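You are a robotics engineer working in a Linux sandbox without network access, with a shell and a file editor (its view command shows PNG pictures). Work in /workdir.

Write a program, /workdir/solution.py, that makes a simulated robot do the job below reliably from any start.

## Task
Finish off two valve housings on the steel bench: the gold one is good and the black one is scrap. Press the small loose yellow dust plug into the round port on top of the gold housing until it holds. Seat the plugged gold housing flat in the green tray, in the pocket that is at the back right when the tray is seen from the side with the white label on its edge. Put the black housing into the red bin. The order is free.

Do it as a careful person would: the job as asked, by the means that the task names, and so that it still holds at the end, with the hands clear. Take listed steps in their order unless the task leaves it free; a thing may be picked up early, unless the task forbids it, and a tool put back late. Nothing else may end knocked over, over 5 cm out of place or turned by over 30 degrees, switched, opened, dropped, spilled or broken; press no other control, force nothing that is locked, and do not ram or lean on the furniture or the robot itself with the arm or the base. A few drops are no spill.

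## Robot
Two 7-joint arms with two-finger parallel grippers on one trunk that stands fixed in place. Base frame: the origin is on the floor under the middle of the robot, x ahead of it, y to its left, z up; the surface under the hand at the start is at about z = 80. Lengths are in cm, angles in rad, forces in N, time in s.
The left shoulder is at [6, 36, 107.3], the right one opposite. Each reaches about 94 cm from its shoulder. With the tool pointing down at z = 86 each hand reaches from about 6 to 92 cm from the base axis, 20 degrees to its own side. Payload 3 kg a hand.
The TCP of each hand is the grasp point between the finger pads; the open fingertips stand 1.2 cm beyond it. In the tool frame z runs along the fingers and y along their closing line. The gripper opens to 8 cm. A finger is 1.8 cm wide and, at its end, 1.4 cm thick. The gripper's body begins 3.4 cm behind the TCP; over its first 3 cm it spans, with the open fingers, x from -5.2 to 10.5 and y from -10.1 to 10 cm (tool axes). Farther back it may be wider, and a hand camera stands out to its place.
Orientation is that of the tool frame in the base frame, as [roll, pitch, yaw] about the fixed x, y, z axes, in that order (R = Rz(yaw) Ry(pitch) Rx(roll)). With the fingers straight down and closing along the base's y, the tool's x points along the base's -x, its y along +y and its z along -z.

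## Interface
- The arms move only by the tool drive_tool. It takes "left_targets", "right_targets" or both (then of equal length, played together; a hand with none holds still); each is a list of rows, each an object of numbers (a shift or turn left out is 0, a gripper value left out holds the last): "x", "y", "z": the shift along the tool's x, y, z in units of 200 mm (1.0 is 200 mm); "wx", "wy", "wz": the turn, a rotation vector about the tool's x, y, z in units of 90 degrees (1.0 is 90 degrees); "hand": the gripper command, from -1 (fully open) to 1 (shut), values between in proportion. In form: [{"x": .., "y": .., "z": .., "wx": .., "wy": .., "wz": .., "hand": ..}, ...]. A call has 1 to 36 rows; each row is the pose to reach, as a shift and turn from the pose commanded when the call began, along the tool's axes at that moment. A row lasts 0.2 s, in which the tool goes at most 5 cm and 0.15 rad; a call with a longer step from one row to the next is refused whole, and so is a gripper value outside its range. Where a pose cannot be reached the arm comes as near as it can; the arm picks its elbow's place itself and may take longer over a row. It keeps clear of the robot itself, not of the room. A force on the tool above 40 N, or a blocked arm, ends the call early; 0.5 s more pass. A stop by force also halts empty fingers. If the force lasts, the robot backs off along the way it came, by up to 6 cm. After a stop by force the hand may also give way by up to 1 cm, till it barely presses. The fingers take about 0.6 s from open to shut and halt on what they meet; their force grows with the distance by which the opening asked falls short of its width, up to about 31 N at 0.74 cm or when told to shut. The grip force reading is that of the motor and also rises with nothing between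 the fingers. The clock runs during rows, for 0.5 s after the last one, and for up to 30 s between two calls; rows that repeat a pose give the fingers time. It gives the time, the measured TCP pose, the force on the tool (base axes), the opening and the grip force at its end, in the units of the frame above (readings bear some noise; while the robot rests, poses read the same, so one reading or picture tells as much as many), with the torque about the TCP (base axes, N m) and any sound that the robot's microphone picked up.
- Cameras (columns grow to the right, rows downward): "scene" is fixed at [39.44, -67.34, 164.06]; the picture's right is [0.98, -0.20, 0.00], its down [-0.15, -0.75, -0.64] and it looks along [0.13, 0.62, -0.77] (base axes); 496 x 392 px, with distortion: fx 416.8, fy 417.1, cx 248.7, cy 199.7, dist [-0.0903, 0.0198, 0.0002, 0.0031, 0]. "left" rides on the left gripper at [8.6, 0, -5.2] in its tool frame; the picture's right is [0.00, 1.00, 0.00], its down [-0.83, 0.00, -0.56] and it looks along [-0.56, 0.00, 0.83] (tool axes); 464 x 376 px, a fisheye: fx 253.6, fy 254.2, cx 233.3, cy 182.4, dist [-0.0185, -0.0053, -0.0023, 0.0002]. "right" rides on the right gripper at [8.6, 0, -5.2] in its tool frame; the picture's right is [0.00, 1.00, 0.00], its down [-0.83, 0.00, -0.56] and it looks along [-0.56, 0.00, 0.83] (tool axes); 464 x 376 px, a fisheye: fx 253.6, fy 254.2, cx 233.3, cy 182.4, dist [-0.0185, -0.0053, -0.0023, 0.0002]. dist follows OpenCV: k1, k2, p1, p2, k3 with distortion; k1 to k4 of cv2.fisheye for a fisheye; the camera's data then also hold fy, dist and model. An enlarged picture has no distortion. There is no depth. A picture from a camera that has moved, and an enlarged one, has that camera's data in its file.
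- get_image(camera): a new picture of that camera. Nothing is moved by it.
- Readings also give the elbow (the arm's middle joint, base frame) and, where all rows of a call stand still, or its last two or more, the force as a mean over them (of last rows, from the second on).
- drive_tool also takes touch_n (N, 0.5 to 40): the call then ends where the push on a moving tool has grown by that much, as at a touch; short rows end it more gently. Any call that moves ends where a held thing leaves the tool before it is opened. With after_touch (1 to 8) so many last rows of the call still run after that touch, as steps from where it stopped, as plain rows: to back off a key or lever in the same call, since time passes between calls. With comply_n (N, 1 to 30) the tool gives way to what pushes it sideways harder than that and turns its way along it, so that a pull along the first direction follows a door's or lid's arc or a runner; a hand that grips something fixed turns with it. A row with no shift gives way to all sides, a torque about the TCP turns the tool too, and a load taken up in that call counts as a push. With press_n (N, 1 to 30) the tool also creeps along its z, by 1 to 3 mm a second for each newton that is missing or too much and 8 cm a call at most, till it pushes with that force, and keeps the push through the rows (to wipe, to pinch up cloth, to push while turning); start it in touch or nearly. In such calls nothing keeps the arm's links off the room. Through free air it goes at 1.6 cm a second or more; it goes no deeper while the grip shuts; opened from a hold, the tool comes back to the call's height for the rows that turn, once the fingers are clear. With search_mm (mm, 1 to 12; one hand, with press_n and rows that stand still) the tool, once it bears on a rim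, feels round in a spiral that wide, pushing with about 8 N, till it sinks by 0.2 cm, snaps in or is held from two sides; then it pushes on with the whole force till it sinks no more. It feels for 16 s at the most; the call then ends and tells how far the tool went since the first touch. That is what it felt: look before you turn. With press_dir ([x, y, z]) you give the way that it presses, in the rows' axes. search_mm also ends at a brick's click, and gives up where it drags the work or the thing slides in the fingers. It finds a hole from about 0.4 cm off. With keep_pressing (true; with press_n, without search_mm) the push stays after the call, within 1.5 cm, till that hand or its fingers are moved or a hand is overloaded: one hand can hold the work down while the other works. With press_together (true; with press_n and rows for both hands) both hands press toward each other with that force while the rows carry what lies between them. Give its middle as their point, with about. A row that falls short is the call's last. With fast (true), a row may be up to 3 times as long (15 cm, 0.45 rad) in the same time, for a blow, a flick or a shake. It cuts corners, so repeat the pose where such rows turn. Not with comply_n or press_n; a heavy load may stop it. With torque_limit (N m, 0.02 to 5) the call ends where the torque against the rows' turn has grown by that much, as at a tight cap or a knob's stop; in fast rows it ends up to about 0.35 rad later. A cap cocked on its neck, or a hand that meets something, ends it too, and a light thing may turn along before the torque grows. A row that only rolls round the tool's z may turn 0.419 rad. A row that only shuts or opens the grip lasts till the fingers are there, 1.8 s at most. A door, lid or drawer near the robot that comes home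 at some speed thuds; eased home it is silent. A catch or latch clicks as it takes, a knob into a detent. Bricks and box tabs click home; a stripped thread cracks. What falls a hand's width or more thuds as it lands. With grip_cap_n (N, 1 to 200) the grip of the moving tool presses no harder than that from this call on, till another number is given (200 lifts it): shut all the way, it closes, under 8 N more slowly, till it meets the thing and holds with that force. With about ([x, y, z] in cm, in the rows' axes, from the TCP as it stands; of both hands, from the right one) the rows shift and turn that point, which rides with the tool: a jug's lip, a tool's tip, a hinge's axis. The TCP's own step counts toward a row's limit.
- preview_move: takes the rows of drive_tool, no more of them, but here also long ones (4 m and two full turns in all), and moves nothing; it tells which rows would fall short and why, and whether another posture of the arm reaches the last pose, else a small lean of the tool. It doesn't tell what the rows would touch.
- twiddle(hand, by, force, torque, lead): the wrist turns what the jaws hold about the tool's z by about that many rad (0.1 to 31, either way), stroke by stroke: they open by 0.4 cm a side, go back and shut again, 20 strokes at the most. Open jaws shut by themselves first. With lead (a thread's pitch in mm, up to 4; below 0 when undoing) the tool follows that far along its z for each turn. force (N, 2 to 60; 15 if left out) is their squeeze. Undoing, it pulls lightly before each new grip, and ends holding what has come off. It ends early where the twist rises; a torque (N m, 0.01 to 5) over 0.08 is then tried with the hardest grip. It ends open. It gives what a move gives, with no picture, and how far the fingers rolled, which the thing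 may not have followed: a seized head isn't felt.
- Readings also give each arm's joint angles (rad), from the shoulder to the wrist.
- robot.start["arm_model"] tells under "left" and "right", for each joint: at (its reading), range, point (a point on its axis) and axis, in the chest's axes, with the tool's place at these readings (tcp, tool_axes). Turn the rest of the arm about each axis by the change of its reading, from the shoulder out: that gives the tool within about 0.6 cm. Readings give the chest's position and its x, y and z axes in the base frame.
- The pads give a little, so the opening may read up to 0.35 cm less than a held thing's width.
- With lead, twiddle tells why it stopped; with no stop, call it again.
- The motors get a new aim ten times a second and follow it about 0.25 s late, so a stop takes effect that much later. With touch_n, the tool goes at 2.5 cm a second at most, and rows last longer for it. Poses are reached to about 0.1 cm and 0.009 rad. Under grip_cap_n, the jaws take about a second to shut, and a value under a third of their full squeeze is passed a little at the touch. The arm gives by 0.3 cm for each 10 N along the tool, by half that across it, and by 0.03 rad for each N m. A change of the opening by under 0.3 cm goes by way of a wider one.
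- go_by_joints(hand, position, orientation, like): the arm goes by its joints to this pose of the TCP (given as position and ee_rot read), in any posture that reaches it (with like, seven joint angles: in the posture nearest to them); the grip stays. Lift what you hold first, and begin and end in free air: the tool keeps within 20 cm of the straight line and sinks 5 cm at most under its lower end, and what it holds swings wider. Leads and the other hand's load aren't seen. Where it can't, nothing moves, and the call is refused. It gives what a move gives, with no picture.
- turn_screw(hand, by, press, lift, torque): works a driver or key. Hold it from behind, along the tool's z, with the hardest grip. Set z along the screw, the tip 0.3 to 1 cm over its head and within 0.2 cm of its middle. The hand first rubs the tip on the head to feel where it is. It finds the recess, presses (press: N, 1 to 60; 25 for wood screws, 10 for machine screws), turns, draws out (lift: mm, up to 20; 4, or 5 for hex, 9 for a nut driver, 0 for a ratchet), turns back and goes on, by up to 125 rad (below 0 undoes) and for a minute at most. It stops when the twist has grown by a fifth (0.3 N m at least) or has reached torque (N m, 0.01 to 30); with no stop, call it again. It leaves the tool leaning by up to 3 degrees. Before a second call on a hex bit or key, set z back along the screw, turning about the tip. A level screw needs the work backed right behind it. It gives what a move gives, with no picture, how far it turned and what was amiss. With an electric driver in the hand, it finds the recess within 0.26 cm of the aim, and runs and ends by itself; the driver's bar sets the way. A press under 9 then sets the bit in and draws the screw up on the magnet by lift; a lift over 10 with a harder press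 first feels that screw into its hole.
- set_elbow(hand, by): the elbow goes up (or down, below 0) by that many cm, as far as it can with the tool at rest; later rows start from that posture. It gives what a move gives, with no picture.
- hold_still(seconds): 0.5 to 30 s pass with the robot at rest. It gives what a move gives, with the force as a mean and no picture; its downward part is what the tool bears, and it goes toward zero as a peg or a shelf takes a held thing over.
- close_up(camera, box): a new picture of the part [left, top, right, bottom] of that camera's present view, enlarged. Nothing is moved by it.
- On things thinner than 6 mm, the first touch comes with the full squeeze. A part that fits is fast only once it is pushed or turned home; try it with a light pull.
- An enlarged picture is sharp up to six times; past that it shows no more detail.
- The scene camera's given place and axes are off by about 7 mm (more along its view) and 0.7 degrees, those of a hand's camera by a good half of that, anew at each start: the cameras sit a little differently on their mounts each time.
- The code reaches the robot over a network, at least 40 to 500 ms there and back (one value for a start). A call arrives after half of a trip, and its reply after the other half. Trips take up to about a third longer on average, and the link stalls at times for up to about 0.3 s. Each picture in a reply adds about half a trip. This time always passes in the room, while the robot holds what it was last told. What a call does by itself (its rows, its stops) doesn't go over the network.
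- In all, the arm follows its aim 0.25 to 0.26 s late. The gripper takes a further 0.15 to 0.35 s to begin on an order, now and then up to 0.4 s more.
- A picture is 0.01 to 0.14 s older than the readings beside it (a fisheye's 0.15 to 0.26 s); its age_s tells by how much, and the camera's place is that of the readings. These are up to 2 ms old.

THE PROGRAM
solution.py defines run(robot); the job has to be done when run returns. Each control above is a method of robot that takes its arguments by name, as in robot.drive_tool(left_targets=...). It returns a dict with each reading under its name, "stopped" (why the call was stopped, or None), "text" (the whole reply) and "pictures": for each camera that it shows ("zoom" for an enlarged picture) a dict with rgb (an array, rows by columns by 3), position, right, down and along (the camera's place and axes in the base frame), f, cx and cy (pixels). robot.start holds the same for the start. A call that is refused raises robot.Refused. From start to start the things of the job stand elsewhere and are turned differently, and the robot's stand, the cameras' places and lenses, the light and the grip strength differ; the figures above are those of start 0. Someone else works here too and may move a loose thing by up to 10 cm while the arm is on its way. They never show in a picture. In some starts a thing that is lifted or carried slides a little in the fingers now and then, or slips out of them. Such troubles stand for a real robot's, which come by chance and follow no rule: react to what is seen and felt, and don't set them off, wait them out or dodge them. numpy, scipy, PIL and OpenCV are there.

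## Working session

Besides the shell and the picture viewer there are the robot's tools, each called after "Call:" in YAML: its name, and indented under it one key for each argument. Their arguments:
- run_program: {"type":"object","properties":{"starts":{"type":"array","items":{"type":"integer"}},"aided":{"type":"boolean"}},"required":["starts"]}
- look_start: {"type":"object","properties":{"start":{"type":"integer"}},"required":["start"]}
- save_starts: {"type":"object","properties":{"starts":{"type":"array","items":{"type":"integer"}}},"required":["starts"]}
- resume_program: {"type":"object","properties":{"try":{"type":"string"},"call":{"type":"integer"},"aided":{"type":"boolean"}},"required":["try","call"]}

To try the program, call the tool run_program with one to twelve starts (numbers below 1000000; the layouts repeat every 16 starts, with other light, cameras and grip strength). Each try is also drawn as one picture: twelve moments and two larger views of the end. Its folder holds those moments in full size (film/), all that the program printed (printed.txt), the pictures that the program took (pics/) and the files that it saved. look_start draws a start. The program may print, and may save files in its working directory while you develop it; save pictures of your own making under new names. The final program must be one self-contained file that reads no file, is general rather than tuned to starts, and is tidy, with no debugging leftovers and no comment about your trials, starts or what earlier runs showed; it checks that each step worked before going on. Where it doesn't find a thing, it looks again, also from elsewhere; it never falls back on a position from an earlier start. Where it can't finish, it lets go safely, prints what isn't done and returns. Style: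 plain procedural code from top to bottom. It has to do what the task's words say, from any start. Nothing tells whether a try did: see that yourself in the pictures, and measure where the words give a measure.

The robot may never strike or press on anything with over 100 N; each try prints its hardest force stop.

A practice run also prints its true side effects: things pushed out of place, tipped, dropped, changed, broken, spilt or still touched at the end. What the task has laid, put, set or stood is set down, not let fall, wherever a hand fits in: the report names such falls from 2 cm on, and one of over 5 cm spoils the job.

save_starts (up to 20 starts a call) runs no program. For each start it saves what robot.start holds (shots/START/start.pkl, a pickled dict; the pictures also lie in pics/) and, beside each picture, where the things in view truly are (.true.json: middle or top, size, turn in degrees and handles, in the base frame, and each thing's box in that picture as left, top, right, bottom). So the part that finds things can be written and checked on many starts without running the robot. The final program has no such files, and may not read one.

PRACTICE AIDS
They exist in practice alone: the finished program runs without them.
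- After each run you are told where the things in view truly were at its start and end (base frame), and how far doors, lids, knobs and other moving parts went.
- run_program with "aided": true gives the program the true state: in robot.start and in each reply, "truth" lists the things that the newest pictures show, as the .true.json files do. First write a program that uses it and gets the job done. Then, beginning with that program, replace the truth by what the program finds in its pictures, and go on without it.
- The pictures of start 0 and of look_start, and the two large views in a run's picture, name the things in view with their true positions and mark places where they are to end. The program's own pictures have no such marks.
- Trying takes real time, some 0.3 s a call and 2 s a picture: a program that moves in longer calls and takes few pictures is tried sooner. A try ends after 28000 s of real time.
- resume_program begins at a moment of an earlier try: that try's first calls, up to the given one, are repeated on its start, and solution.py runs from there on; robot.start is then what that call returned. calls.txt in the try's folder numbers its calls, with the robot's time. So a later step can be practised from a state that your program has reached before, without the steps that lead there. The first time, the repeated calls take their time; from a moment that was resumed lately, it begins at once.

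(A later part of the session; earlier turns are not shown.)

Call:
run_program:
  starts: [9,10,11,12,13,14,15]
  aided: true

```text
start 9: the program ran to its end; ended at 203 s after 130 calls; force stops 0; side effects: none; picture: runs/020_start9/film.png
truly, at the start (base frame, cm): valve housing middle [52.4, -3.0, 81.1], turned 72.0 degrees; green tray fourth pocket top [79.6, 0.2, 80.8], turned -92.0 degrees; valve housing middle [60.8, -12.8, 81.1], turned 93.0 degrees; reject bin top [51.4, -31.9, 80.4], turned -63.0 degrees; reject bin middle [51.4, -31.9, 86.2], turned -63.0 degrees; code reader middle [77.4, -24.9, 88.3], turned -160.0 degrees; valve housing middle [72.5, 22.2, 81.9], turned -88.0 degrees; cell lamp switch middle [74.5, 43.2, 86.7], turned to 90.0 degrees (shut 0.0, open 90.0); valve housing middle [72.3, 31.6, 81.9], turned -88.0 degrees; valve housing middle [79.7, 22.4, 81.9], turned -88.0 degrees; part tray middle [76.0, 27.0, 80.8], turned -88.0 degrees
truly, at the end (base frame, cm): valve housing middle [79.6, 0.2, 81.9], turned 87.0 degrees; green tray fourth pocket top [79.6, 0.2, 80.8], turned -92.0 degrees; valve housing middle [47.6, -29.6, 81.5], turned -63.0 degrees; reject bin top [51.4, -31.9, 80.4], turned -63.0 degrees; reject bin middle [51.4, -31.9, 86.2], turned -63.0 degrees; cell lamp switch middle [74.5, 43.2, 86.7], turned to 90.0 degrees (shut 0.0, open 90.0); start button middle [74.5, 48.2, 86.2], slid to -0.0 (shut 0.0, open 0.4); reset button middle [74.5, 52.8, 86.2], slid to -0.0 (shut 0.0, open 0.4); valve housing middle [72.3, 31.6, 81.9], turned -88.0 degrees; shuttle switch middle [74.5, 58.2, 86.7], turned to 0.0 degrees (shut 0.0, open 90.0)
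truly, parts that move: cell lamp switch turns from 0 (shut) to 90 (open) degrees: 90 at the start, 90 to 90 on the way, 90 at the end; start button slides from 0 (shut) to 4 (open) mm: -0 at the start, -0 to -0 on the way, -0 at the end; reset button slides from 0 (shut) to 4 (open) mm: -0 at the start, -0 to -0 on the way, -0 at the end; shuttle switch turns from 0 (shut) to 90 (open) degrees: 0 at the start, 0 to 0 on the way, 0 at the end; gauge plunger slides from 0 (shut) to 29 (open) mm: -0 at the start, -0 to -0 on the way, -0 at the end; test button slides from 0 (shut) to 4 (open) mm: -0 at the start, -0 to -0 on the way, -0 at the end; tools drawer slides from 0 (shut) to 400 (open) mm: 0 at the start, 0 to 0 on the way, 0 at the end; tester clamp turns from 0 (shut) to 100 (open) degrees: 100 at the start, 100 to 100 on the way, 100 at the end
203s The job is done.

start 10: the program ran to its end; ended at 203 s after 128 calls; force stops 0; side effects: none; picture: runs/020_start10/film.png
truly, at the start (base frame, cm): valve housing middle [43.8, 12.8, 81.1], turned 84.0 degrees; green tray fourth pocket top [79.6, 10.2, 80.8], turned -92.0 degrees; valve housing middle [45.6, 1.4, 81.1], turned 155.0 degrees; reject bin top [54.4, -20.5, 80.4], turned 75.0 degrees; reject bin middle [54.4, -20.5, 86.2], turned 75.0 degrees; dust plug middle [54.0, 23.0, 81.0], turned -90.0 degrees; code reader middle [77.4, -14.9, 88.3], turned -160.0 degrees
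truly, at the end (base frame, cm): valve housing middle [79.6, 10.3, 81.9], turned 88.0 degrees; green tray fourth pocket top [79.6, 10.2, 80.8], turned -92.0 degrees; valve housing middle [56.3, -22.6, 81.5], turned -104.0 degrees; reject bin top [54.4, -20.5, 80.4], turned 75.0 degrees; reject bin middle [54.4, -20.5, 86.2], turned 75.0 degrees; cell lamp switch middle [74.5, 53.2, 86.7], turned to 90.0 degrees (shut 0.0, open 90.0); valve housing middle [72.3, 41.6, 81.9], turned -89.0 degrees; valve housing middle [72.5, 32.2, 81.9], turned -89.0 degrees
truly, parts that move: cell lamp switch turns from 0 (shut) to 90 (open) degrees: 90 at the start, 90 to 90 on the way, 90 at the end; tools drawer slides from 0 (shut) to 400 (open) mm: 0 at the start, 0 to 0 on the way, 0 at the end; ultrasonic bath timer knob turns from 0 (shut) to 270 (open) degrees: 0 at the start, 0 to 0 on the way, 0 at the end; start button slides from 0 (shut) to 4 (open) mm: -0 at the start, -0 to -0 on the way, -0 at the end; reset button slides from 0 (shut) to 4 (open) mm: -0 at the start, -0 to -0 on the way, -0 at the end; test button slides from 0 (shut) to 4 (open) mm: -0 at the start, -0 to -0 on the way, -0 at the end; parts scale tare button slides from 0 (shut) to 2 (open) mm: -0 at the start, -0 to -0 on the way, -0 at the end
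203s The job is done.

start 11: the program ran to its end; ended at 309 s after 147 calls; force stops 0; side effects: none; picture: runs/020_start11/film.png
truly, at the start (base frame, cm): valve housing middle [58.8, 11.6, 81.1], turned -164.0 degrees; green tray fourth pocket top [79.6, 10.2, 80.8], turned -92.0 degrees; valve housing middle [61.2, 0.9, 81.1], turned -70.0 degrees; reject bin top [52.7, -33.2, 80.4], turned 100.0 degrees; code reader middle [77.4, -14.9, 88.3], turned -160.0 degrees; dust plug middle [54.0, 23.0, 81.0], turned -90.0 degrees; reject bin middle [52.7, -33.2, 86.2], turned 100.0 degrees; valve housing middle [72.5, 32.2, 81.9], turned -89.0 degrees; sponge middle [76.0, -4.0, 81.6]; route card middle [74.0, -32.0, 80.1], turned -87.0 degrees; rubber stamp middle [85.0, -29.0, 83.9], turned -86.0 degrees; valve housing middle [72.3, 41.6, 81.9], turned -89.0 degrees; gauge plunger middle [101.5, -5.0, 98.0], slid to -0.0 (shut 0.0, open 2.9); cell lamp switch middle [74.5, 53.2, 86.7], turned to 90.0 degrees (shut 0.0, open 90.0); part tray middle [76.0, 37.0, 80.8], turned -89.0 degrees; dust plug middle [79.8, 20.9, 83.5], turned -92.0 degrees
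truly, at the end (base frame, cm): valve housing middle [79.6, 10.2, 81.9], turned 89.0 degrees; green tray fourth pocket top [79.6, 10.2, 80.8], turned -92.0 degrees; valve housing middle [55.0, -34.1, 81.5], turned -80.0 degrees; reject bin top [52.7, -33.2, 80.4], turned 100.0 degrees; reject bin middle [52.7, -33.2, 86.2], turned 100.0 degrees; cell lamp switch middle [74.5, 53.2, 86.7], turned to 90.0 degrees (shut 0.0, open 90.0); valve housing middle [72.3, 41.6, 81.9], turned -89.0 degrees; valve housing middle [72.5, 32.2, 81.9], turned -89.0 degrees
truly, parts that move: gauge plunger slides from 0 (shut) to 29 (open) mm: -0 at the start, -0 to -0 on the way, -0 at the end; cell lamp switch turns from 0 (shut) to 90 (open) degrees: 90 at the start, 90 to 90 on the way, 90 at the end; test button slides from 0 (shut) to 4 (open) mm: -0 at the start, -0 to -0 on the way, -0 at the end; tools drawer slides from 0 (shut) to 400 (open) mm: 0 at the start, 0 to 0 on the way, 0 at the end; ultrasonic bath timer knob turns from 0 (shut) to 270 (open) degrees: 0 at the start, 0 to 0 on the way, 0 at the end; start button slides from 0 (shut) to 4 (open) mm: -0 at the start, -0 to -0 on the way, -0 at the end; reset button slides from 0 (shut) to 4 (open) mm: -0 at the start, -0 to -0 on the way, -0 at the end; tester clamp turns from 0 (shut) to 100 (open) degrees: 100 at the start, 100 to 100 on the way, 100 at the end
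60s Could not put the black housing into the bin this time: the black housing is no longer where it was seen
309s The job is done.

start 12: the program ran to its end; ended at 508 s after 306 calls; force stops 0; side effects: none; picture: runs/020_start12/film.png
truly, at the start (base frame, cm): valve housing middle [51.9, 6.3, 81.1], turned 108.0 degrees; green tray fourth pocket top [79.6, 5.2, 80.8], turned -92.0 degrees; valve housing middle [58.2, 1.7, 81.1], turned -67.0 degrees; reject bin top [59.4, -45.8, 80.4], turned 9.0 degrees; valve housing middle [72.5, 27.2, 81.9], turned -89.0 degrees; valve housing middle [72.3, 36.6, 81.9], turned -89.0 degrees; cell lamp switch middle [74.5, 48.2, 86.7], turned to 90.0 degrees (shut 0.0, open 90.0); part tray middle [76.0, 32.0, 80.8], turned -89.0 degrees; dust plug middle [54.0, 18.0, 81.0], turned -90.0 degrees; valve housing middle [79.7, 27.4, 81.9], turned -89.0 degrees; dust plug middle [79.8, 15.9, 83.5], turned -92.0 degrees; start button middle [74.5, 53.2, 86.2], slid to -0.0 (shut 0.0, open 0.4); code reader middle [77.4, -19.9, 88.3], turned -160.0 degrees; valve housing middle [80.0, 14.6, 81.9], turned -92.0 degrees; reject bin middle [59.4, -45.8, 86.2], turned 9.0 degrees; part tray middle [76.2, 10.0, 80.8], turned -92.0 degrees
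truly, at the end (base frame, cm): valve housing middle [79.6, 5.1, 81.9], turned 89.0 degrees; green tray fourth pocket top [79.6, 5.2, 80.8], turned -92.0 degrees; valve housing middle [58.5, -48.3, 81.5], turned -170.0 degrees; reject bin top [59.4, -45.8, 80.4], turned 9.0 degrees; reject bin middle [59.4, -45.8, 86.2], turned 9.0 degrees; cell lamp switch middle [74.5, 48.2, 86.7], turned to 90.0 degrees (shut 0.0, open 90.0); valve housing middle [72.3, 36.6, 81.9], turned -89.0 degrees; start button middle [74.5, 53.2, 86.2], slid to -0.0 (shut 0.0, open 0.4)
truly, parts that move: cell lamp switch turns from 0 (shut) to 90 (open) degrees: 90 at the start, 90 to 90 on the way, 90 at the end; start button slides from 0 (shut) to 4 (open) mm: -0 at the start, -0 to -0 on the way, -0 at the end; test button slides from 0 (shut) to 4 (open) mm: -0 at the start, -0 to -0 on the way, -0 at the end; gauge plunger slides from 0 (shut) to 29 (open) mm: -0 at the start, -0 to -0 on the way, -0 at the end; tools drawer slides from 0 (shut) to 400 (open) mm: 0 at the start, 0 to 0 on the way, 0 at the end; ultrasonic bath timer knob turns from 0 (shut) to 270 (open) degrees: 0 at the start, 0 to 0 on the way, 0 at the end; spray bottle trigger turns from 0 (shut) to 20 (open) degrees: -0 at the start, -0 to -0 on the way, -0 at the end; ultrasonic bath power button slides from 0 (shut) to 2 (open) mm: -0 at the start, -0 to -0 on the way, -0 at the end
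41s Could not put the black housing into the bin this time: the black housing is no longer where it was seen
75s Could not put the black housing into the bin this time: the black housing slipped out of the fingers
109s Could not put the black housing into the bin this time: the black housing slipped out of the fingers
211s Could not press the plug into the gold housing this time: the plug slipped out of the fingers
266s Could not press the plug into the gold housing this time: the plug can't be made out in the fingers
334s Could not press the plug into the gold housing this time: the plug can't be made out in the fingers
446s Could not seat the gold housing in the tray this time: the gold housing slipped out of the fingers
508s The job is done.

start 13: the program ran to its end; ended at 554 s after 377 calls; force stops 0; side effects: marked is still touched; picture: runs/020_start13/film.png
truly, at the start (base frame, cm): valve housing middle [69.9, 1.4, 81.1], turned 72.0 degrees; green tray fourth pocket top [84.6, 5.2, 80.8], turned -92.0 degrees; valve housing middle [63.4, -6.8, 81.1], turned 71.0 degrees; reject bin top [54.6, -25.7, 80.4], turned -174.0 degrees; reject bin middle [54.6, -25.7, 86.2], turned -174.0 degrees; dust plug middle [59.0, 18.0, 81.0], turned -90.0 degrees; code reader middle [82.4, -19.9, 88.3], turned -160.0 degrees; route card middle [79.0, -37.0, 80.1], turned -87.0 degrees; sponge middle [81.0, -9.0, 81.6]; valve housing middle [77.5, 27.2, 81.9], turned -89.0 degrees
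truly, at the end (base frame, cm): valve housing middle [84.7, 5.1, 83.8], turned 88.0 degrees; green tray fourth pocket top [84.6, 5.2, 80.8], turned -92.0 degrees; valve housing middle [51.1, -23.6, 81.5], turned 5.0 degrees; reject bin top [54.6, -25.7, 80.4], turned -174.0 degrees; dust plug middle [84.8, 3.8, 85.4], turned -2.0 degrees; part tray middle [81.2, 10.0, 80.8], turned -92.0 degrees; valve housing middle [85.0, 14.6, 81.9], turned -92.0 degrees; dust plug middle [84.8, 15.9, 83.5], turned -92.0 degrees; sponge middle [81.0, -9.0, 81.6]; test button middle [104.5, 6.5, 85.2], slid to -0.0 (shut 0.0, open 0.4); valve housing middle [84.7, 27.4, 81.9], turned -89.0 degrees; valve housing middle [77.5, 27.2, 81.9], turned -89.0 degrees; code reader middle [82.4, -19.9, 88.3], turned -160.0 degrees; part tray middle [81.0, 32.0, 80.8], turned -89.0 degrees; gauge plunger middle [106.5, -10.0, 98.0], slid to -0.0 (shut 0.0, open 2.9); valve housing middle [77.3, 36.6, 81.9], turned -89.0 degrees
truly, parts that move: gauge plunger slides from 0 (shut) to 29 (open) mm: -0 at the start, -0 to -0 on the way, -0 at the end; test button slides from 0 (shut) to 4 (open) mm: -0 at the start, -0 to -0 on the way, -0 at the end; tools drawer slides from 0 (shut) to 400 (open) mm: 0 at the start, 0 to 0 on the way, 0 at the end; spares drawer slides from 0 (shut) to 400 (open) mm: 0 at the start, 0 to 0 on the way, 0 at the end; cell lamp switch turns from 0 (shut) to 90 (open) degrees: 90 at the start, 90 to 90 on the way, 90 at the end; start button slides from 0 (shut) to 4 (open) mm: -0 at the start, -0 to -0 on the way, -0 at the end; reset button slides from 0 (shut) to 4 (open) mm: -0 at the start, -0 to -0 on the way, -0 at the end
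39s Could not put the black housing into the bin this time: the black housing is no longer where it was seen
180s Could not seat the gold housing in the tray this time: the tray is no longer where it was seen
214s Could not seat the gold housing in the tray this time: the tray is no longer where it was seen
248s Could not seat the gold housing in the tray this time: the tray is no longer where it was seen
282s Could not seat the gold housing in the tray this time: the tray is no longer where it was seen
314s Could not seat the gold housing in the tray this time: the tray is no longer where it was seen
349s Could not seat the gold housing in the tray this time: the tray is no longer where it was seen
383s Could not seat the gold housing in the tray this time: the tray is no longer where it was seen
418s Could not seat the gold housing in the tray this time: the tray is no longer where it was seen
452s Could not seat the gold housing in the tray this time: the tray is no longer where it was seen
486s Could not seat the gold housing in the tray this time: the tray is no longer where it was seen
520s Could not seat the gold housing in the tray this time: the tray is no longer where it was seen
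554s Could not seat the gold housing in the tray this time: the tray is no longer where it was seen

start 14: the program ran to its end; ended at 1007 s after 441 calls; force stops 0; side effects: marked/cap is still touched; picture: runs/020_start14/film.png
truly, at the start (base frame, cm): valve housing middle [50.8, 4.3, 81.1], turned 19.0 degrees; green tray fourth pocket top [79.6, 10.2, 80.8], turned -92.0 degrees; valve housing middle [60.0, -2.7, 81.1], turned -159.0 degrees; reject bin top [52.4, -26.2, 80.4], turned -119.0 degrees; reject bin middle [52.4, -26.2, 86.2], turned -119.0 degrees; code reader middle [77.4, -14.9, 88.3], turned -160.0 degrees; route card middle [74.0, -32.0, 80.1], turned -87.0 degrees; dust plug middle [54.0, 23.0, 81.0], turned -90.0 degrees
truly, at the end (base frame, cm): valve housing middle [50.8, 4.3, 81.1], turned 19.0 degrees; green tray fourth pocket top [79.6, 10.2, 80.8], turned -92.0 degrees; valve housing middle [49.8, -25.9, 81.5], turned -119.0 degrees; reject bin top [52.4, -26.2, 80.4], turned -119.0 degrees; dust plug middle [49.6, 3.7, 85.1], turned 152.0 degrees; sponge middle [76.0, -4.0, 81.6]; reject bin middle [52.4, -26.2, 86.2], turned -119.0 degrees; part tray middle [76.2, 15.0, 80.8], turned -92.0 degrees; code reader middle [77.4, -14.9, 88.3], turned -160.0 degrees; valve housing middle [80.0, 19.6, 81.9], turned -92.0 degrees; dust plug middle [79.8, 20.9, 83.5], turned -92.0 degrees; valve housing middle [72.5, 32.2, 81.9], turned -88.0 degrees; valve housing middle [79.7, 32.4, 81.9], turned -88.0 degrees; route card middle [74.0, -32.0, 80.1], turned -87.0 degrees; part tray middle [76.0, 37.0, 80.8], turned -88.0 degrees; tools drawer middle [58.4, -34.9, 64.7], slid to 0.0 (shut 0.0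, open 40.0)
truly, parts that move: cell lamp switch turns from 0 (shut) to 90 (open) degrees: 90 at the start, 90 to 90 on the way, 90 at the end; start button slides from 0 (shut) to 4 (open) mm: -0 at the start, -0 to -0 on the way, -0 at the end; gauge plunger slides from 0 (shut) to 29 (open) mm: -0 at the start, -0 to -0 on the way, -0 at the end; test button slides from 0 (shut) to 4 (open) mm: -0 at the start, -0 to -0 on the way, -0 at the end; tools drawer slides from 0 (shut) to 400 (open) mm: 0 at the start, 0 to 0 on the way, 0 at the end; reset button slides from 0 (shut) to 4 (open) mm: -0 at the start, -0 to -0 on the way, -0 at the end
155s Could not press the plug into the gold housing this time: the plug is no longer where it was seen
218s Could not press the plug into the gold housing this time: the plug is no longer where it was seen
284s Could not press the plug into the gold housing this time: the plug is no longer where it was seen
348s Could not press the plug into the gold housing this time: the plug is no longer where it was seen
410s Could not press the plug into the gold housing this time: the fingers closed to 0.0 cm, not on the plug
523s Could not press the plug into the gold housing this time: the plug can't be made out in the fingers
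597s Could not press the plug into the gold housing this time: the plug can't be made out in the fingers
668s Could not press the plug into the gold housing this time: the plug can't be made out in the fingers
731s Could not press the plug into the gold housing this time: the plug can't be made out in the fingers
792s Could not press the plug into the gold housing this time: the plug can't be made out in the fingers
864s Could not press the plug into the gold housing this time: the plug can't be made out in the fingers
936s Could not press the plug into the gold housing this time: the plug can't be made out in the fingers
1006s Could not press the plug into the gold housing this time: the plug can't be made out in the fingers

start 15: the program ran to its end; ended at 383 s after 230 calls; force stops 1, the hardest at 40 N; side effects: none; picture: runs/020_start15/film.png
truly, at the start (base frame, cm): valve housing middle [47.0, 1.1, 81.1], turned 14.0 degrees; green tray fourth pocket top [74.6, 5.2, 80.8], turned -92.0 degrees; valve housing middle [39.8, -9.2, 81.1], turned 109.0 degrees; reject bin top [48.3, -22.0, 80.4], turned 90.0 degrees; code reader middle [72.4, -19.9, 88.3], turned -160.0 degrees; reject bin middle [48.3, -22.0, 86.2], turned 90.0 degrees; route card middle [69.0, -37.0, 80.1], turned -87.0 degrees; rubber stamp middle [80.0, -34.0, 83.9], turned -86.0 degrees; valve housing middle [67.5, 27.2, 81.9], turned -88.0 degrees; dust plug middle [74.8, 15.9, 83.5], turned -92.0 degrees; dust plug middle [49.0, 18.0, 81.0], turned -90.0 degrees; valve housing middle [67.3, 36.6, 81.9], turned -88.0 degrees; valve housing middle [74.7, 27.4, 81.9], turned -88.0 degrees; part tray middle [71.0, 32.0, 80.8], turned -88.0 degrees; valve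 housing middle [75.0, 14.6, 81.9], turned -92.0 degrees; sponge middle [71.0, -9.0, 81.6]
truly, at the end (base frame, cm): valve housing middle [74.8, 5.1, 81.9], turned -91.0 degrees; green tray fourth pocket top [74.6, 5.2, 80.8], turned -92.0 degrees; valve housing middle [49.7, -25.4, 81.5], turned 89.0 degrees; reject bin top [48.3, -22.0, 80.4], turned 91.0 degrees; cell lamp switch middle [69.5, 48.2, 86.7], turned to 90.0 degrees (shut 0.0, open 90.0); reject bin middle [48.3, -22.0, 86.2], turned 91.0 degrees; start button middle [69.5, 53.2, 86.2], slid to -0.0 (shut 0.0, open 0.4); valve housing middle [67.3, 36.6, 81.9], turned -88.0 degrees; reset button middle [69.5, 57.8, 86.2], slid to -0.0 (shut 0.0, open 0.4); valve housing middle [67.5, 27.2, 81.9], turned -88.0 degrees; route card middle [69.0, -37.0, 80.1], turned -87.0 degrees; part tray middle [71.0, 32.0, 80.8], turned -88.0 degrees; shuttle switch middle [69.5, 63.2, 86.7], turned to 0.0 degrees (shut 0.0, open 90.0); ink pad middle [73.0, -52.0, 80.8], turned -93.0 degrees; code reader middle [72.4, -19.9, 88.3], turned -160.0 degrees
truly, parts that move: cell lamp switch turns from 0 (shut) to 90 (open) degrees: 90 at the start, 90 to 90 on the way, 90 at the end; start button slides from 0 (shut) to 4 (open) mm: -0 at the start, -0 to -0 on the way, -0 at the end; reset button slides from 0 (shut) to 4 (open) mm: -0 at the start, -0 to -0 on the way, -0 at the end; shuttle switch turns from 0 (shut) to 90 (open) degrees: 0 at the start, 0 to 0 on the way, 0 at the end; ultrasonic bath timer knob turns from 0 (shut) to 270 (open) degrees: 0 at the start, 0 to 0 on the way, 0 at the end; gauge plunger slides from 0 (shut) to 29 (open) mm: -0 at the start, -0 to -0 on the way, -0 at the end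; ultrasonic bath power button slides from 0 (shut) to 2 (open) mm: -0 at the start, -0 to -0 on the way, -0 at the end; test button slides from 0 (shut) to 4 (open) mm: -0 at the start, -0 to -0 on the way, -0 at the end
135s Could not put the black housing into the bin this time: the right hand did not get to its goal (stopped in row 9 (right hand): the force on the tool passed its limit at 40 N (the readings are from after the stop); the commanded pose is now the measured one)
235s Could not put the black housing into the bin this time: the bin is no longer where it was seen
383s The job is done.
```

```bash
cd /workdir; cat > dev/pick.py <<'EOF'
# usage: pick.py run:n,n,n run:n ...  -> view/a.jpg from the sheets
import sys,cv2,numpy as np
ims=[]
for a in sys.argv[1:]:
    r,ns=a.split(':')
    for n in map(int,ns.split(',')):
        s=cv2.imread('/workdir/runs/%s/sheet%d.jpg'%(r,n//24)); k=n%24
        ims.append(s[k//6*310:k//6*310+310,k%6*310:k%6*310+310])
w=min(6,len(ims)); ims+=[ims[0]*0]*(-len(ims)%w)
cv2.imwrite('/workdir/view/a.jpg',np.vstack([np.hstack(ims[i:i+w]) for i in range(0,len(ims),w)]))
EOF
F() { awk -v a=$2 -v b=$3 '$1>=a && $1<=b' runs/$1/log.txt | grep -v " set_opening " | cut -c1-${4:-150}; }; F 020_start13 170 181; echo; F 020_start14 125 160; echo;  F 020_start14 395 411; F 020_start14 490 530; echo; F 020_start12 255 267; F 020_start12 330 335
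```

```text
  170   l grasp 3 [69.5 1.5 86 -17.8 -21.1 0] w 8.01 F [0 0 0] j [0 0.3 0.2]
  172   l feel 10 [69.6 1.4 82.6 -17.8 -21.1 0] w 8.01 F [0 -1 0] j [0.1 0.3 0.2]
  172 #44 confirm gold [69.99 1.37 81.03][72 0 0] S0.95 err[0 0 -0.1] T(72.0,0)  
  174   l settle 3 [69.6 1.5 82.4 -17.8 -21.1 0] w 8.01 F [0 1 0] j [0.1 0.3 0.2]
  176   l squeeze 4 [69.6 1.5 82.4 -17.8 -21.1 -0.1] w 5.94 F [0 0 0] j [0.1 0.3 0.2]
  178   l rise 4 [69.6 1.4 85 -17.8 -21.1 -0.1] w 5.94 F [0 -1 0] j [0 0.3 0.2]
  180   l travel 10 [84.1 5.2 85.1 -2.4 -21.2 0.1] w 5.94 F [-1 0 0] j [0.1 0.7 0.4]
  180 #45 confirm tray [80.59 10.09 80.81][-92 0 0] S0.00 err[-0.6 0.1 0] T(-92.0,0)  
  180 PRINT Could not seat the gold housing in the tray this time: the tray is no longer where it was seen

  155   l travel 10 [54.1 24.2 87.4 -96.7 -40.4 1.1] w 3.6 F [0 0 -1] j [0.9 0.9 -2.4]
  155 #35 confirm plug [53.92 22.82 81.5][-12 1 -178] S0.44 err[-0.1 -0.2 0.5] T(-90.0,0)  
  155 PRINT Could not press the plug into the gold housing this time: the plug is no longer where it was seen

  401   l travel 14 [55.1 21.7 87.3 -47.5 54.2 0] w 3.57 F [0 0 0] j [-0.7 1.9 0]
  401 #71 confirm plug [53.93 22.87 81.29][-5 -1 179] S0.94 err[-0.1 -0.1 0.3] T(-90.0,0)  
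  402   l grasp 3 [54.8 21.5 86.3 -54.7 54.2 0.2] w 3.57 F [0 1 0] j [-0.7 1.8 -0.1]
  405   l feel 10 [54.8 21.6 83.1 -54.7 54.3 0.2] w 3.57 F [1 -1 0] j [-0.8 1.8 -0.1]
  405 #72 confirm plug [53.92 22.92 81.16][0 -1 179] S0.97 err[-0.1 -0.1 0.2] T(-90.0,0)  
  406   l settle 3 [55 21.7 82.6 -49.6 54.1 0] w 3.57 F [-1 0 -1] j [-0.7 1.8 0]
  410   l squeeze 4 [55 21.7 82.6 -49.6 54.1 0] w 0.03 F [0 0 0] j [-0.7 1.8 0]
  410 PRINT Could not press the plug into the gold housing this time: the fingers closed to 0.0 cm, not on the plug
  492   l travel 13 [58.6 23.7 97.9 33 10.1 -0.3] w 7.98 F [0 0 0] j [0.1 1 0.7]
  492 #85 measure plug [54.81 21.2 80.73][-113 86 180] S0.96 err[-0.1 -0.1 0] T(156.0,93)  
  502   l travel 20 [56 22.6 88.9 -78.9 -22.3 0] w 3.52 F [1 0 -1] j [0.4 0.4 -1.6]
  504   l travel 8 [55.2 22.4 86.1 -112.7 -32 0.1] w 3.52 F [0 0 -1] j [0.3 0.7 -2.1]
  504 #86 confirm plug [54.8 21.14 80.67][-113 86 180] S1.00 err[-0.1 -0.2 0] T(156.0,93)  
  506   l grasp 3 [55.1 22.3 85 -112.6 -31.9 0.1] w 3.52 F [0 1 0] j [0.3 0.7 -2.1]
  508   l feel 10 [55.3 22.2 81.8 -112.6 -31.9 0.1] w 3.52 F [0 1 0] j [0.2 0.6 -2.1]
  508 #87 confirm plug [54.81 21.17 80.71][-112 86 180] S1.00 err[-0.1 -0.1 0] T(156.0,93)  
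  510   l settle 3 [55.2 22.3 81.6 -112.1 -31.9 0.1] w 3.52 F [0 0 -1] j [0.2 0.6 -2.1]
  515   l squeeze 4 [55.2 22.3 81.7 -112.1 -32 0.1] w 1.28 F [0 0 0] j [0.2 0.6 -2.1]
  516   l rise 4 [55.3 22.3 84.2 -112.1 -32 0.1] w 1.28 F [1 0 1] j [0.2 0.7 -2.1]
  521   l travel 20 [50.1 7.9 86.3 -165.2 40 0.3] w 1.27 F [1 0 0] j [-1.6 0.6 -0.8]
  523   l travel 8 [48.6 3.6 86 -180.4 61.6 -0.3] w 1.27 F [1 1 0] j [-2.1 0.9 -0.5]
  523 #88 confirm gold [50.75 4.21 81.04][19 0 0] S1.00 err[-0.1 -0.1 -0.1] T(19.0,0)  
  523 #89 measure_load plug [49.66 3.55 84.89][-1 0 0] S0.00 err[0.1 0 -0.1] T(113.0,3)  inhand [-0.51 0 1.46][0 -62 180]
  523 PRINT Could not press the plug into the gold housing this time: the plug can't be made out in the fingers
  528   l travel 20 [53.6 18 84.6 -128.1 -10.6 0.1] w 1.27 F [0 0 -1] j [-0.1 0.6 -1.9]

  256   l settle 3 [51.7 14.5 81.6 -158.5 -32 -0.2] w 3.5 F [0 1 1] j [0.5 1.1 -2.8]
  260   l squeeze 4 [51.7 14.5 81.6 -158.5 -32 -0.2] w 1.36 F [0 1 0] j [0.5 1.1 -2.8]
  261   l rise 4 [51.8 14.6 84 -158.5 -32 -0.2] w 1.36 F [0 1 1] j [0.5 1.1 -2.7]
  266   l travel 21 [51.7 4.1 86.2 -132.9 61.6 0] w 1.36 F [0 0 0] j [-0.8 0.9 -0.8]
  266 #55 confirm gold [51.83 6.14 81.03][108 0 0] S1.00 err[-0.1 -0.2 -0.1] T(108.0,0)  
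  266 #56 measure_load plug [52.29 4.75 84.98][47 -3 0] S0.00 err[0 -0.1 -0.2] T(-72.0,1)  inhand [-0.63 0.03 1.36][0 -59 -180]
  266 PRINT Could not press the plug into the gold housing this time: the plug can't be made out in the fingers
  332   l travel 20 [52.2 5.7 86.5 -106.3 46.8 0.5] w 1.3 F [0 0 0] j [-0.5 1.2 -0.7]
  334   l travel 6 [52.3 4 86.1 -95.8 61.9 0.5] w 1.3 F [0 0 -1] j [-0.5 1.6 -0.7]
  334 #65 confirm gold [51.84 6.17 81.05][108 0 0] S1.00 err[-0.1 -0.1 0] T(108.0,0)  
  334 #66 measure_load plug [52.4 4.98 84.97][108 0 0] S0.00 err[0 0 0.1] T(-37.0,3)  inhand [-0.49 0 1.42][-42 -54 -144]
  334 PRINT Could not press the plug into the gold housing this time: the plug can't be made out in the fingers
```

```bash
cd /workdir; grep -v "^ *[0-9]*   [lr] " runs/020_start14/log.txt | grep "plug" | sed -n 1,12p | cut -c1-120; python3 dev/pick.py 020_start13:45,44 020_start14:33,34,35,72,87,89 020_start12:56,66,65,54;  awk '$1>=60 && $1<=300' runs/020_start15/log.txt | grep -v " set_opening \|calibrate" | cut -c1-135 | head -90
```

```text
    4 #4 spot plug [53.96 23.49 81.24][9 0 0] S0.97 err[0 0.5 0.2] T(-90.0,0)  
  106 #28 spot plug [54.02 22.9 81.03][2 0 0] S0.95 err[0 -0.1 0] T(-90.0,0)  
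  110 #29 measure plug [53.93 22.87 80.99][-2 0 0] S0.43 err[-0.1 -0.1 0] T(-90.0,0)  
  110 #30 measure plug [53.94 22.86 80.97][-4 0 0] S0.42 err[-0.1 -0.1 0] T(-90.0,0)  
  114 #31 measure plug [53.95 22.91 81.03][5 0 0] S0.67 err[0 -0.1 0] T(-90.0,0)  
  114 #32 measure plug [53.95 22.91 81.03][8 0 0] S0.67 err[0 -0.1 0] T(-90.0,0)  
  120 #33 measure plug [53.94 22.88 81][0 0 0] S0.47 err[-0.1 -0.1 0] T(-90.0,0)  
  120 #34 measure plug [53.97 22.86 81.41][3 1 -178] S0.76 err[0 -0.1 0.4] T(-90.0,0)  
  155 #35 confirm plug [53.92 22.82 81.5][-12 1 -178] S0.44 err[-0.1 -0.2 0.5] T(-90.0,0)  
  155 PRINT Could not press the plug into the gold housing this time: the plug is no longer where it was seen
  170 #38 spot plug [54 22.88 81.03][3 0 0] S1.00 err[0 -0.1 0] T(-90.0,0)  
  173 #39 measure plug [53.93 22.88 80.97][3 0 0] S0.54 err[-0.1 -0.1 0] T(-90.0,0)  
   60   r travel 11 [35 -12.7 93.6 150.8 42 0.1] w 8.0 F [0 2 1] j [-0.9 0.7 -1]
   64   r travel 12 [40.4 -15.5 97.8 200.9 18.1 0.1] w 8.0 F [-1 0 1] j [-0.4 0.4 -2.7]
   69   r travel 20 [42.1 -16.6 97.5 61 26.6 0.3] w 8.0 F [0 -1 0] j [-0.2 1.3 -0.4]
   72   r travel 15 [43.3 -17.4 97.3 -29.2 32 0] w 8.0 F [0 0 0] j [0.4 1.3 0.6]
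   78   r travel 23 [68 -12.2 110 120 30.1 0] w 8.0 F [0 0 0] j [-0.6 1.3 -1.4]
   78 #27 spot black [93.31 -34.91 82.9][-121 90 60] S0.31 err[18.3 -49.5 1] T(-92.0,0)  
   78 #28 spot black [102.52 -13.92 83.98][179 0 0] S0.62 err[27.5 -28.5 2.1] T(-92.0,0)  
   78 #29 spot black [69.66 -42.74 87.74][-3 0 90] S0.60 err[29.9 -33.5 6.6] T(109.0,0)  
   78 #30 spot black [59.54 -22.17 81.76][90 0 90] S0.78 err[19.7 -13 0.7] T(109.0,0)  
   86   r travel 20 [61.8 -15.7 98.2 4.3 18.3 0.1] w 8.0 F [0 0 0] j [0 1.3 0.2]
   89   r feel 10 [61.9 -15.7 94.9 4.3 18.3 0.1] w 8.0 F [-1 0 0] j [0 1.3 0.2]
   92   r travel 10 [63 -24.7 102 -35.5 10 -0.1] w 8.0 F [0 0 0] j [0.1 1.2 0.7]
   94   r feel 9 [63 -24.7 99 -35.5 10 -0.1] w 8.0 F [0 -1 0] j [0.1 1.1 0.7]
   99   r travel 18 [65.6 -25.8 96.1 74.5 10 -0.1] w 8.0 F [-1 1 0] j [-0.2 1 -1]
  104   r travel 18 [57.6 -20.1 95 134.4 27.9 -0.1] w 8.0 F [0 0 0] j [-0.8 0.7 -1.3]
  107   r travel 11 [59.8 -22.2 98.1 184.5 18 -0.1] w 8.0 F [1 0 0] j [-0.2 0.4 -2.8]
  112   r travel 20 [59.5 -21.9 100.3 35 18.1 0.2] w 8.0 F [0 0 0] j [-0.1 1.3 -0.3]
  116   r travel 16 [59.4 -21.8 98.1 -65.6 17.9 0] w 8.0 F [2 -1 -1] j [0.4 1 1.1]
  119   r travel 13 [53.9 -44 115.9 0.1 25.2 -0.2] w 8.0 F [-1 0 0] j [-0.1 1.8 -0.1]
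  119 #37 spot black [98.33 -31.08 76.75][89 0 90] S0.68 err[51.3 -32.2 -4.4] T(14.0,0)  
  119 #38 spot black [93.95 -39.48 82.87][96 90 -171] S0.51 err[54.2 -30.3 1.8] T(109.0,0)  
  119 #39 spot black [66.35 -44.57 87.34][-88 90 90] S0.52 err[26.5 -35.4 6.2] T(109.0,0)  
  119 #40 spot black [69.51 -58.19 81.37][-3 0 0] S0.39 err[29.7 -49 0.3] T(109.0,0)  
  119 #41 spot black [23.63 -34.48 83.35][89 -2 130] S0.66 err[-16.2 -25.3 2.3] T(109.0,0)  
  119 #42 spot black [22.98 -16.73 82.45][84 -11 132] S0.43 err[-16.8 -7.5 1.4] T(109.0,0)  
  127   r travel 12 [81.9 -29.3 101.1 32.9 -10.1 0] w 8.0 F [0 0 0] j [0.1 1 -0.5]
  132   r travel 20 [82 -29.2 100.9 137.2 31.9 0] w 8.0 F [-1 1 1] j [-0.7 0.8 -1.8]
  135   r travel 10 [89.8 -28.8 95.2 163.2 41.6 -0.1] w 7.95 F [-1 0 1] j [-0.9 0.4 -2.1] !! stops so far: 1, the hardest at 40 N !! st
  135 PRINT Could not put the black housing into the bin this time: the right hand did not get to its goal (stopped in row 9 (right han
  139   r travel 20 [63.2 -28.2 109.8 37.5 21.3 -0.1] w 8.02 F [0 0 0] j [-0.1 1.6 -0.5] !! stops so far: 1, the hardest at 40 N
  142   r travel 8 [55 -28.1 114.1 -0.3 15 0] w 8.02 F [0 0 0] j [0 1.5 0.1] !! stops so far: 1, the hardest at 40 N
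  142 #45 spot black [92.55 -32.47 82.77][92 -2 -142] S0.92 err[45.6 -33.6 1.7] T(14.0,0)  
  146   r travel 10 [83 -29.6 99.4 32.3 -10.1 -0.1] w 8.02 F [0 -1 1] j [0.1 1 -0.6] !! stops so far: 1, the hardest at 40 N
  151   r travel 20 [82.7 -29.5 99.3 145.1 22.9 -0.2] w 8.02 F [0 1 0] j [-0.5 0.8 -2.1] !! stops so far: 1, the hardest at 40 N
  153   r travel 7 [89.6 -31.7 96 162.2 27.8 -0.2] w 8.02 F [0 0 0] j [-0.5 0.7 -2.5] !! stops so far: 1, the hardest at 40 N
  155   r travel 4 [88.6 -32 93.8 172.2 32 0.1] w 8.02 F [0 0 0] j [-0.5 0.4 -2.6] !! stops so far: 1, the hardest at 40 N
  160   r travel 20 [68 -24.5 101.4 70.3 -0.2 -0.1] w 8.02 F [0 0 -1] j [-0.1 1 -1] !! stops so far: 1, the hardest at 40 N
  165   r travel 20 [82.6 -26.2 100.9 -32.8 -9.9 0.1] w 8.02 F [0 0 1] j [-0.1 1.1 0.8] !! stops so far: 1, the hardest at 40 N
  169   r travel 15 [48 -4 111.7 20.1 27.9 -0.1] w 8.02 F [0 0 0] j [0.1 1.8 0.3] !! stops so far: 1, the hardest at 40 N
  169 #52 spot black [92 -40.4 81.29][138 0 90] S0.41 err[52.2 -31.2 0.2] T(109.0,0)  
  169 #53 spot black [71.18 -46.57 78.75][-2 0 0] S0.37 err[31.4 -37.4 -2.3] T(109.0,0)  
  169 #54 spot black [40.18 -15.62 81.57][0 0 90] S0.84 err[0.4 -6.4 0.5] T(109.0,0)  
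  169 #55 spot black [40.1 -8.9 81.41][110 8 -8] S0.95 err[0.3 0.3 0.3] T(109.0,0)  
  176   r travel 11 [33.1 -7.7 94.2 48.4 -10.1 -0.2] w 8.02 F [0 0 0] j [0.3 0.4 -0.2] !! stops so far: 1, the hardest at 40 N
  180   r travel 13 [44.2 -10 98.5 -11.8 9.8 0.1] w 8.02 F [0 1 1] j [0.2 1 0.7] !! stops so far: 1, the hardest at 40 N
  185   r travel 20 [44.7 -6.6 91.2 117.9 10.1 0] w 8.02 F [0 -1 0] j [-0.3 0.7 -1.1] !! stops so far: 1, the hardest at 40 N
  188   r travel 11 [37.2 -8 94.5 158.4 27.9 -0.1] w 8.02 F [1 0 0] j [-0.7 0.6 -1.4] !! stops so far: 1, the hardest at 40 N
  193   r travel 20 [52.8 -25.4 111.4 20.5 16.5 0.1] w 8.02 F [-1 1 0] j [0 1.5 -0.1] !! stops so far: 1, the hardest at 40 N
  195   r travel 5 [55 -27.8 113.9 0.1 15 0] w 8.02 F [0 0 -1] j [0 1.5 0.1] !! stops so far: 1, the hardest at 40 N
  195 #64 spot bin [47.81 -21.93 85.76][91 0 0] S0.74 err[-0.5 0.1 -0.4] T(90.0,0)  
  203   r travel 23 [39.4 -8.2 87 98.6 56 15.4] w 5.21 F [-1 1 0] j [-1 1.5 -0.2] !! stops so far: 1, the hardest at 40 N
  203 #65 confirm black [39.89 -9.13 81.11][108 8 -8] S0.99 err[0.1 0.1 0] T(109.0,0)  
  205   r grasp 3 [39.4 -8.2 86 96.4 56 15.3] w 5.21 F [0 -1 0] j [-1 1.5 -0.1] !! stops so far: 1, the hardest at 40 N
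  208   r feel 10 [39.6 -8.2 82.7 96.4 56 15.3] w 5.21 F [-1 0 1] j [-1 1.5 -0.1] !! stops so far: 1, the hardest at 40 N
  208 #66 confirm black [39.89 -9.02 81.08][108 8 -8] S0.95 err[0.1 0.2 0] T(109.0,0)  
  209   r settle 3 [39.6 -8 82.4 96.4 56 15.3] w 5.21 F [0 0 1] j [-1 1.5 -0.1] !! stops so far: 1, the hardest at 40 N
  210   r settle 3 [39.4 -8 82.4 96.4 56 15.3] w 5.21 F [0 1 0] j [-1 1.5 -0.1] !! stops so far: 1, the hardest at 40 N
  213   r squeeze 4 [39.4 -8 82.4 96.5 56 15.2] w 2.83 F [0 0 2] j [-1 1.5 -0.1] !! stops so far: 1, the hardest at 40 N
  215   r rise 4 [39.3 -8 85 96.4 56 15.3] w 2.84 F [1 0 -1] j [-1 1.5 -0.1] !! stops so far: 1, the hardest at 40 N
  219   r travel 18 [50.1 -25.2 98.8 91.1 12.1 0.1] w 2.8 F [0 0 -1] j [-0.2 0.9 -1.2] !! stops so far: 1, the hardest at 40 N
  219 #67 confirm bin [47.39 -21.72 85.77][90 0 0] S0.78 err[-0.9 0.3 -0.4] T(90.0,0)  
  220   r settle 3 [49.6 -25 98.4 90.6 12.1 0] w 2.8 F [0 0 -2] j [-0.2 0.9 -1.1] !! stops so far: 1, the hardest at 40 N
  225   r feel 20 [49.7 -25 89.4 90.6 12.1 0] w 2.8 F [0 0 -1] j [-0.4 0.7 -1] !! stops so far: 1, the hardest at 40 N
  228   r feel 10 [49.8 -25.1 85.8 90.6 12.1 0] w 2.8 F [0 0 -1] j [-0.4 0.6 -0.9] !! stops so far: 1, the hardest at 40 N
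  230   r feel 17 [49.7 -25 85.2 90.6 12.1 0.1] w 2.8 F [1 0 0] j [-0.5 0.6 -0.9] !! stops so far: 1, the hardest at 40 N !! stopped in
  233   r rise 6 [49.7 -24.8 98.1 90.6 12.1 0.1] w 4.38 F [0 1 0] j [-0.2 0.9 -1.1] !! stops so far: 1, the hardest at 40 N
  235   r travel 5 [47.5 -17.4 106.7 90.4 34 0.1] w 4.38 F [0 0 0] j [-0.5 1.4 -0.8] !! stops so far: 1, the hardest at 40 N
  235 #68 confirm bin [47.89 -22.11 85.81][91 0 0] S0.61 err[-0.4 -0.1 -0.4] T(91.0,0)  
  235 PRINT Could not put the black housing into the bin this time: the bin is no longer where it was seen
  240   r travel 17 [55 -28.2 114 -0.2 15 -0.3] w 8.01 F [0 0 1] j [0 1.5 0.1] !! stops so far: 1, the hardest at 40 N
  240 #69 spot bin [47.79 -21.91 85.76][91 0 0] S0.75 err[-0.5 0.1 -0.4] T(91.0,0)  
  243   r travel 5 [52 -21.9 106.8 -0.3 34 -0.1] w 8.01 F [0 0 0] j [0.1 1.7 0.3] !! stops so far: 1, the hardest at 40 N
  243 #70 confirm bin [47.94 -21.91 85.82][92 0 0] S0.71 err[-0.4 0.1 -0.4] T(91.0,0)  
  246   r travel 9 [45.9 -44.2 116.1 -0.2 0 -0.2] w 8.01 F [-1 -1 0] j [0 1.3 -0.2] !! stops so far: 1, the hardest at 40 N
  249   l travel 10 [55 10.4 114.4 -0.1 14.8 0] w 8.03 F [1 0 0] j [0.1 1.6 0.4] !! stops so far: 1, the hardest at 40 N
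  249 #71 spot gold [46.37 1.14 81.57][14 0 0] S0.99 err[-0.6 0 0.5] T(14.0,0)  
  253   l travel 13 [48.8 8.1 94.4 -50.8 -10.2 -0.1] w 8.03 F [0 0 0] j [0.1 0.5 -0.4] !! stops so far: 1, the hardest at 40 N
  257   l travel 13 [51.3 2 98.7 9.5 10.1 -0.1] w 8.03 F [0 0 0] j [0.1 1.1 0.7] !! stops so far: 1, the hardest at 40 N
  262   l travel 20 [42 4 91.4 -120.2 10.1 0.1] w 8.03 F [1 0 -1] j [-0.3 0.7 -1.1] !! stops so far: 1, the hardest at 40 N
  266   l travel 13 [44.1 1.1 94.6 -180.4 28.2 -0.2] w 8.03 F [0 0 0] j [-0.9 0.4 -1.6] !! stops so far: 1, the hardest at 40 N
  271   l travel 20 [52.5 8 109.6 -41.4 18 -0.1] w 8.03 F [1 0 0] j [-0.1 1.5 -0.1] !! stops so far: 1, the hardest at 40 N
  273   l travel 8 [55 10.1 114.1 0.1 14.9 -0.1] w 8.03 F [0 0 -1] j [0.1 1.6 0.5] !! stops so far: 1, the hardest at 40 N
  273 #80 spot plug [48.94 18.06 81.1][-9 0 0] S0.97 err[-0.1 0.1 0.1] T(-90.0,0)  
  277   l travel 10 [49.2 25.3 94.1 -32.5 -9.9 0] w 8.03 F [-1 1 -1] j [0.1 0.5 -0.4] !! stops so far: 1, the hardest at 40 N
  277 #81 measure plug [48.92 18.05 81.1][-4 0 0] S0.82 err[-0.1 0 0.1] T(-90.0,0)  
  283   l travel 15 [49 18.1 86.8 -119.6 -0.2 -0.1] w 3.6 F [0 1 -1] j [0 0.5 -1.7] !! stops so far: 1, the hardest at 40 N
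  283 #82 confirm plug [48.91 18.06 81.04][-3 0 0] S0.91 err[-0.1 0.1 0] T(-90.0,0)  
  285   l grasp 3 [48.9 18 85.6 -119 -0.2 -0.1] w 3.6 F [-1 0 0] j [0 0.5 -1.7] !! stops so far: 1, the hardest at 40 N
  287   l feel 10 [48.9 18.1 82.5 -119 -0.2 -0.1] w 3.6 F [0 0 0] j [-0.1 0.4 -1.6] !! stops so far: 1, the hardest at 40 N
  287 #83 confirm plug [48.87 18.03 81.04][-5 0 0] S0.92 err[-0.1 0 0] T(-90.0,0)  
```

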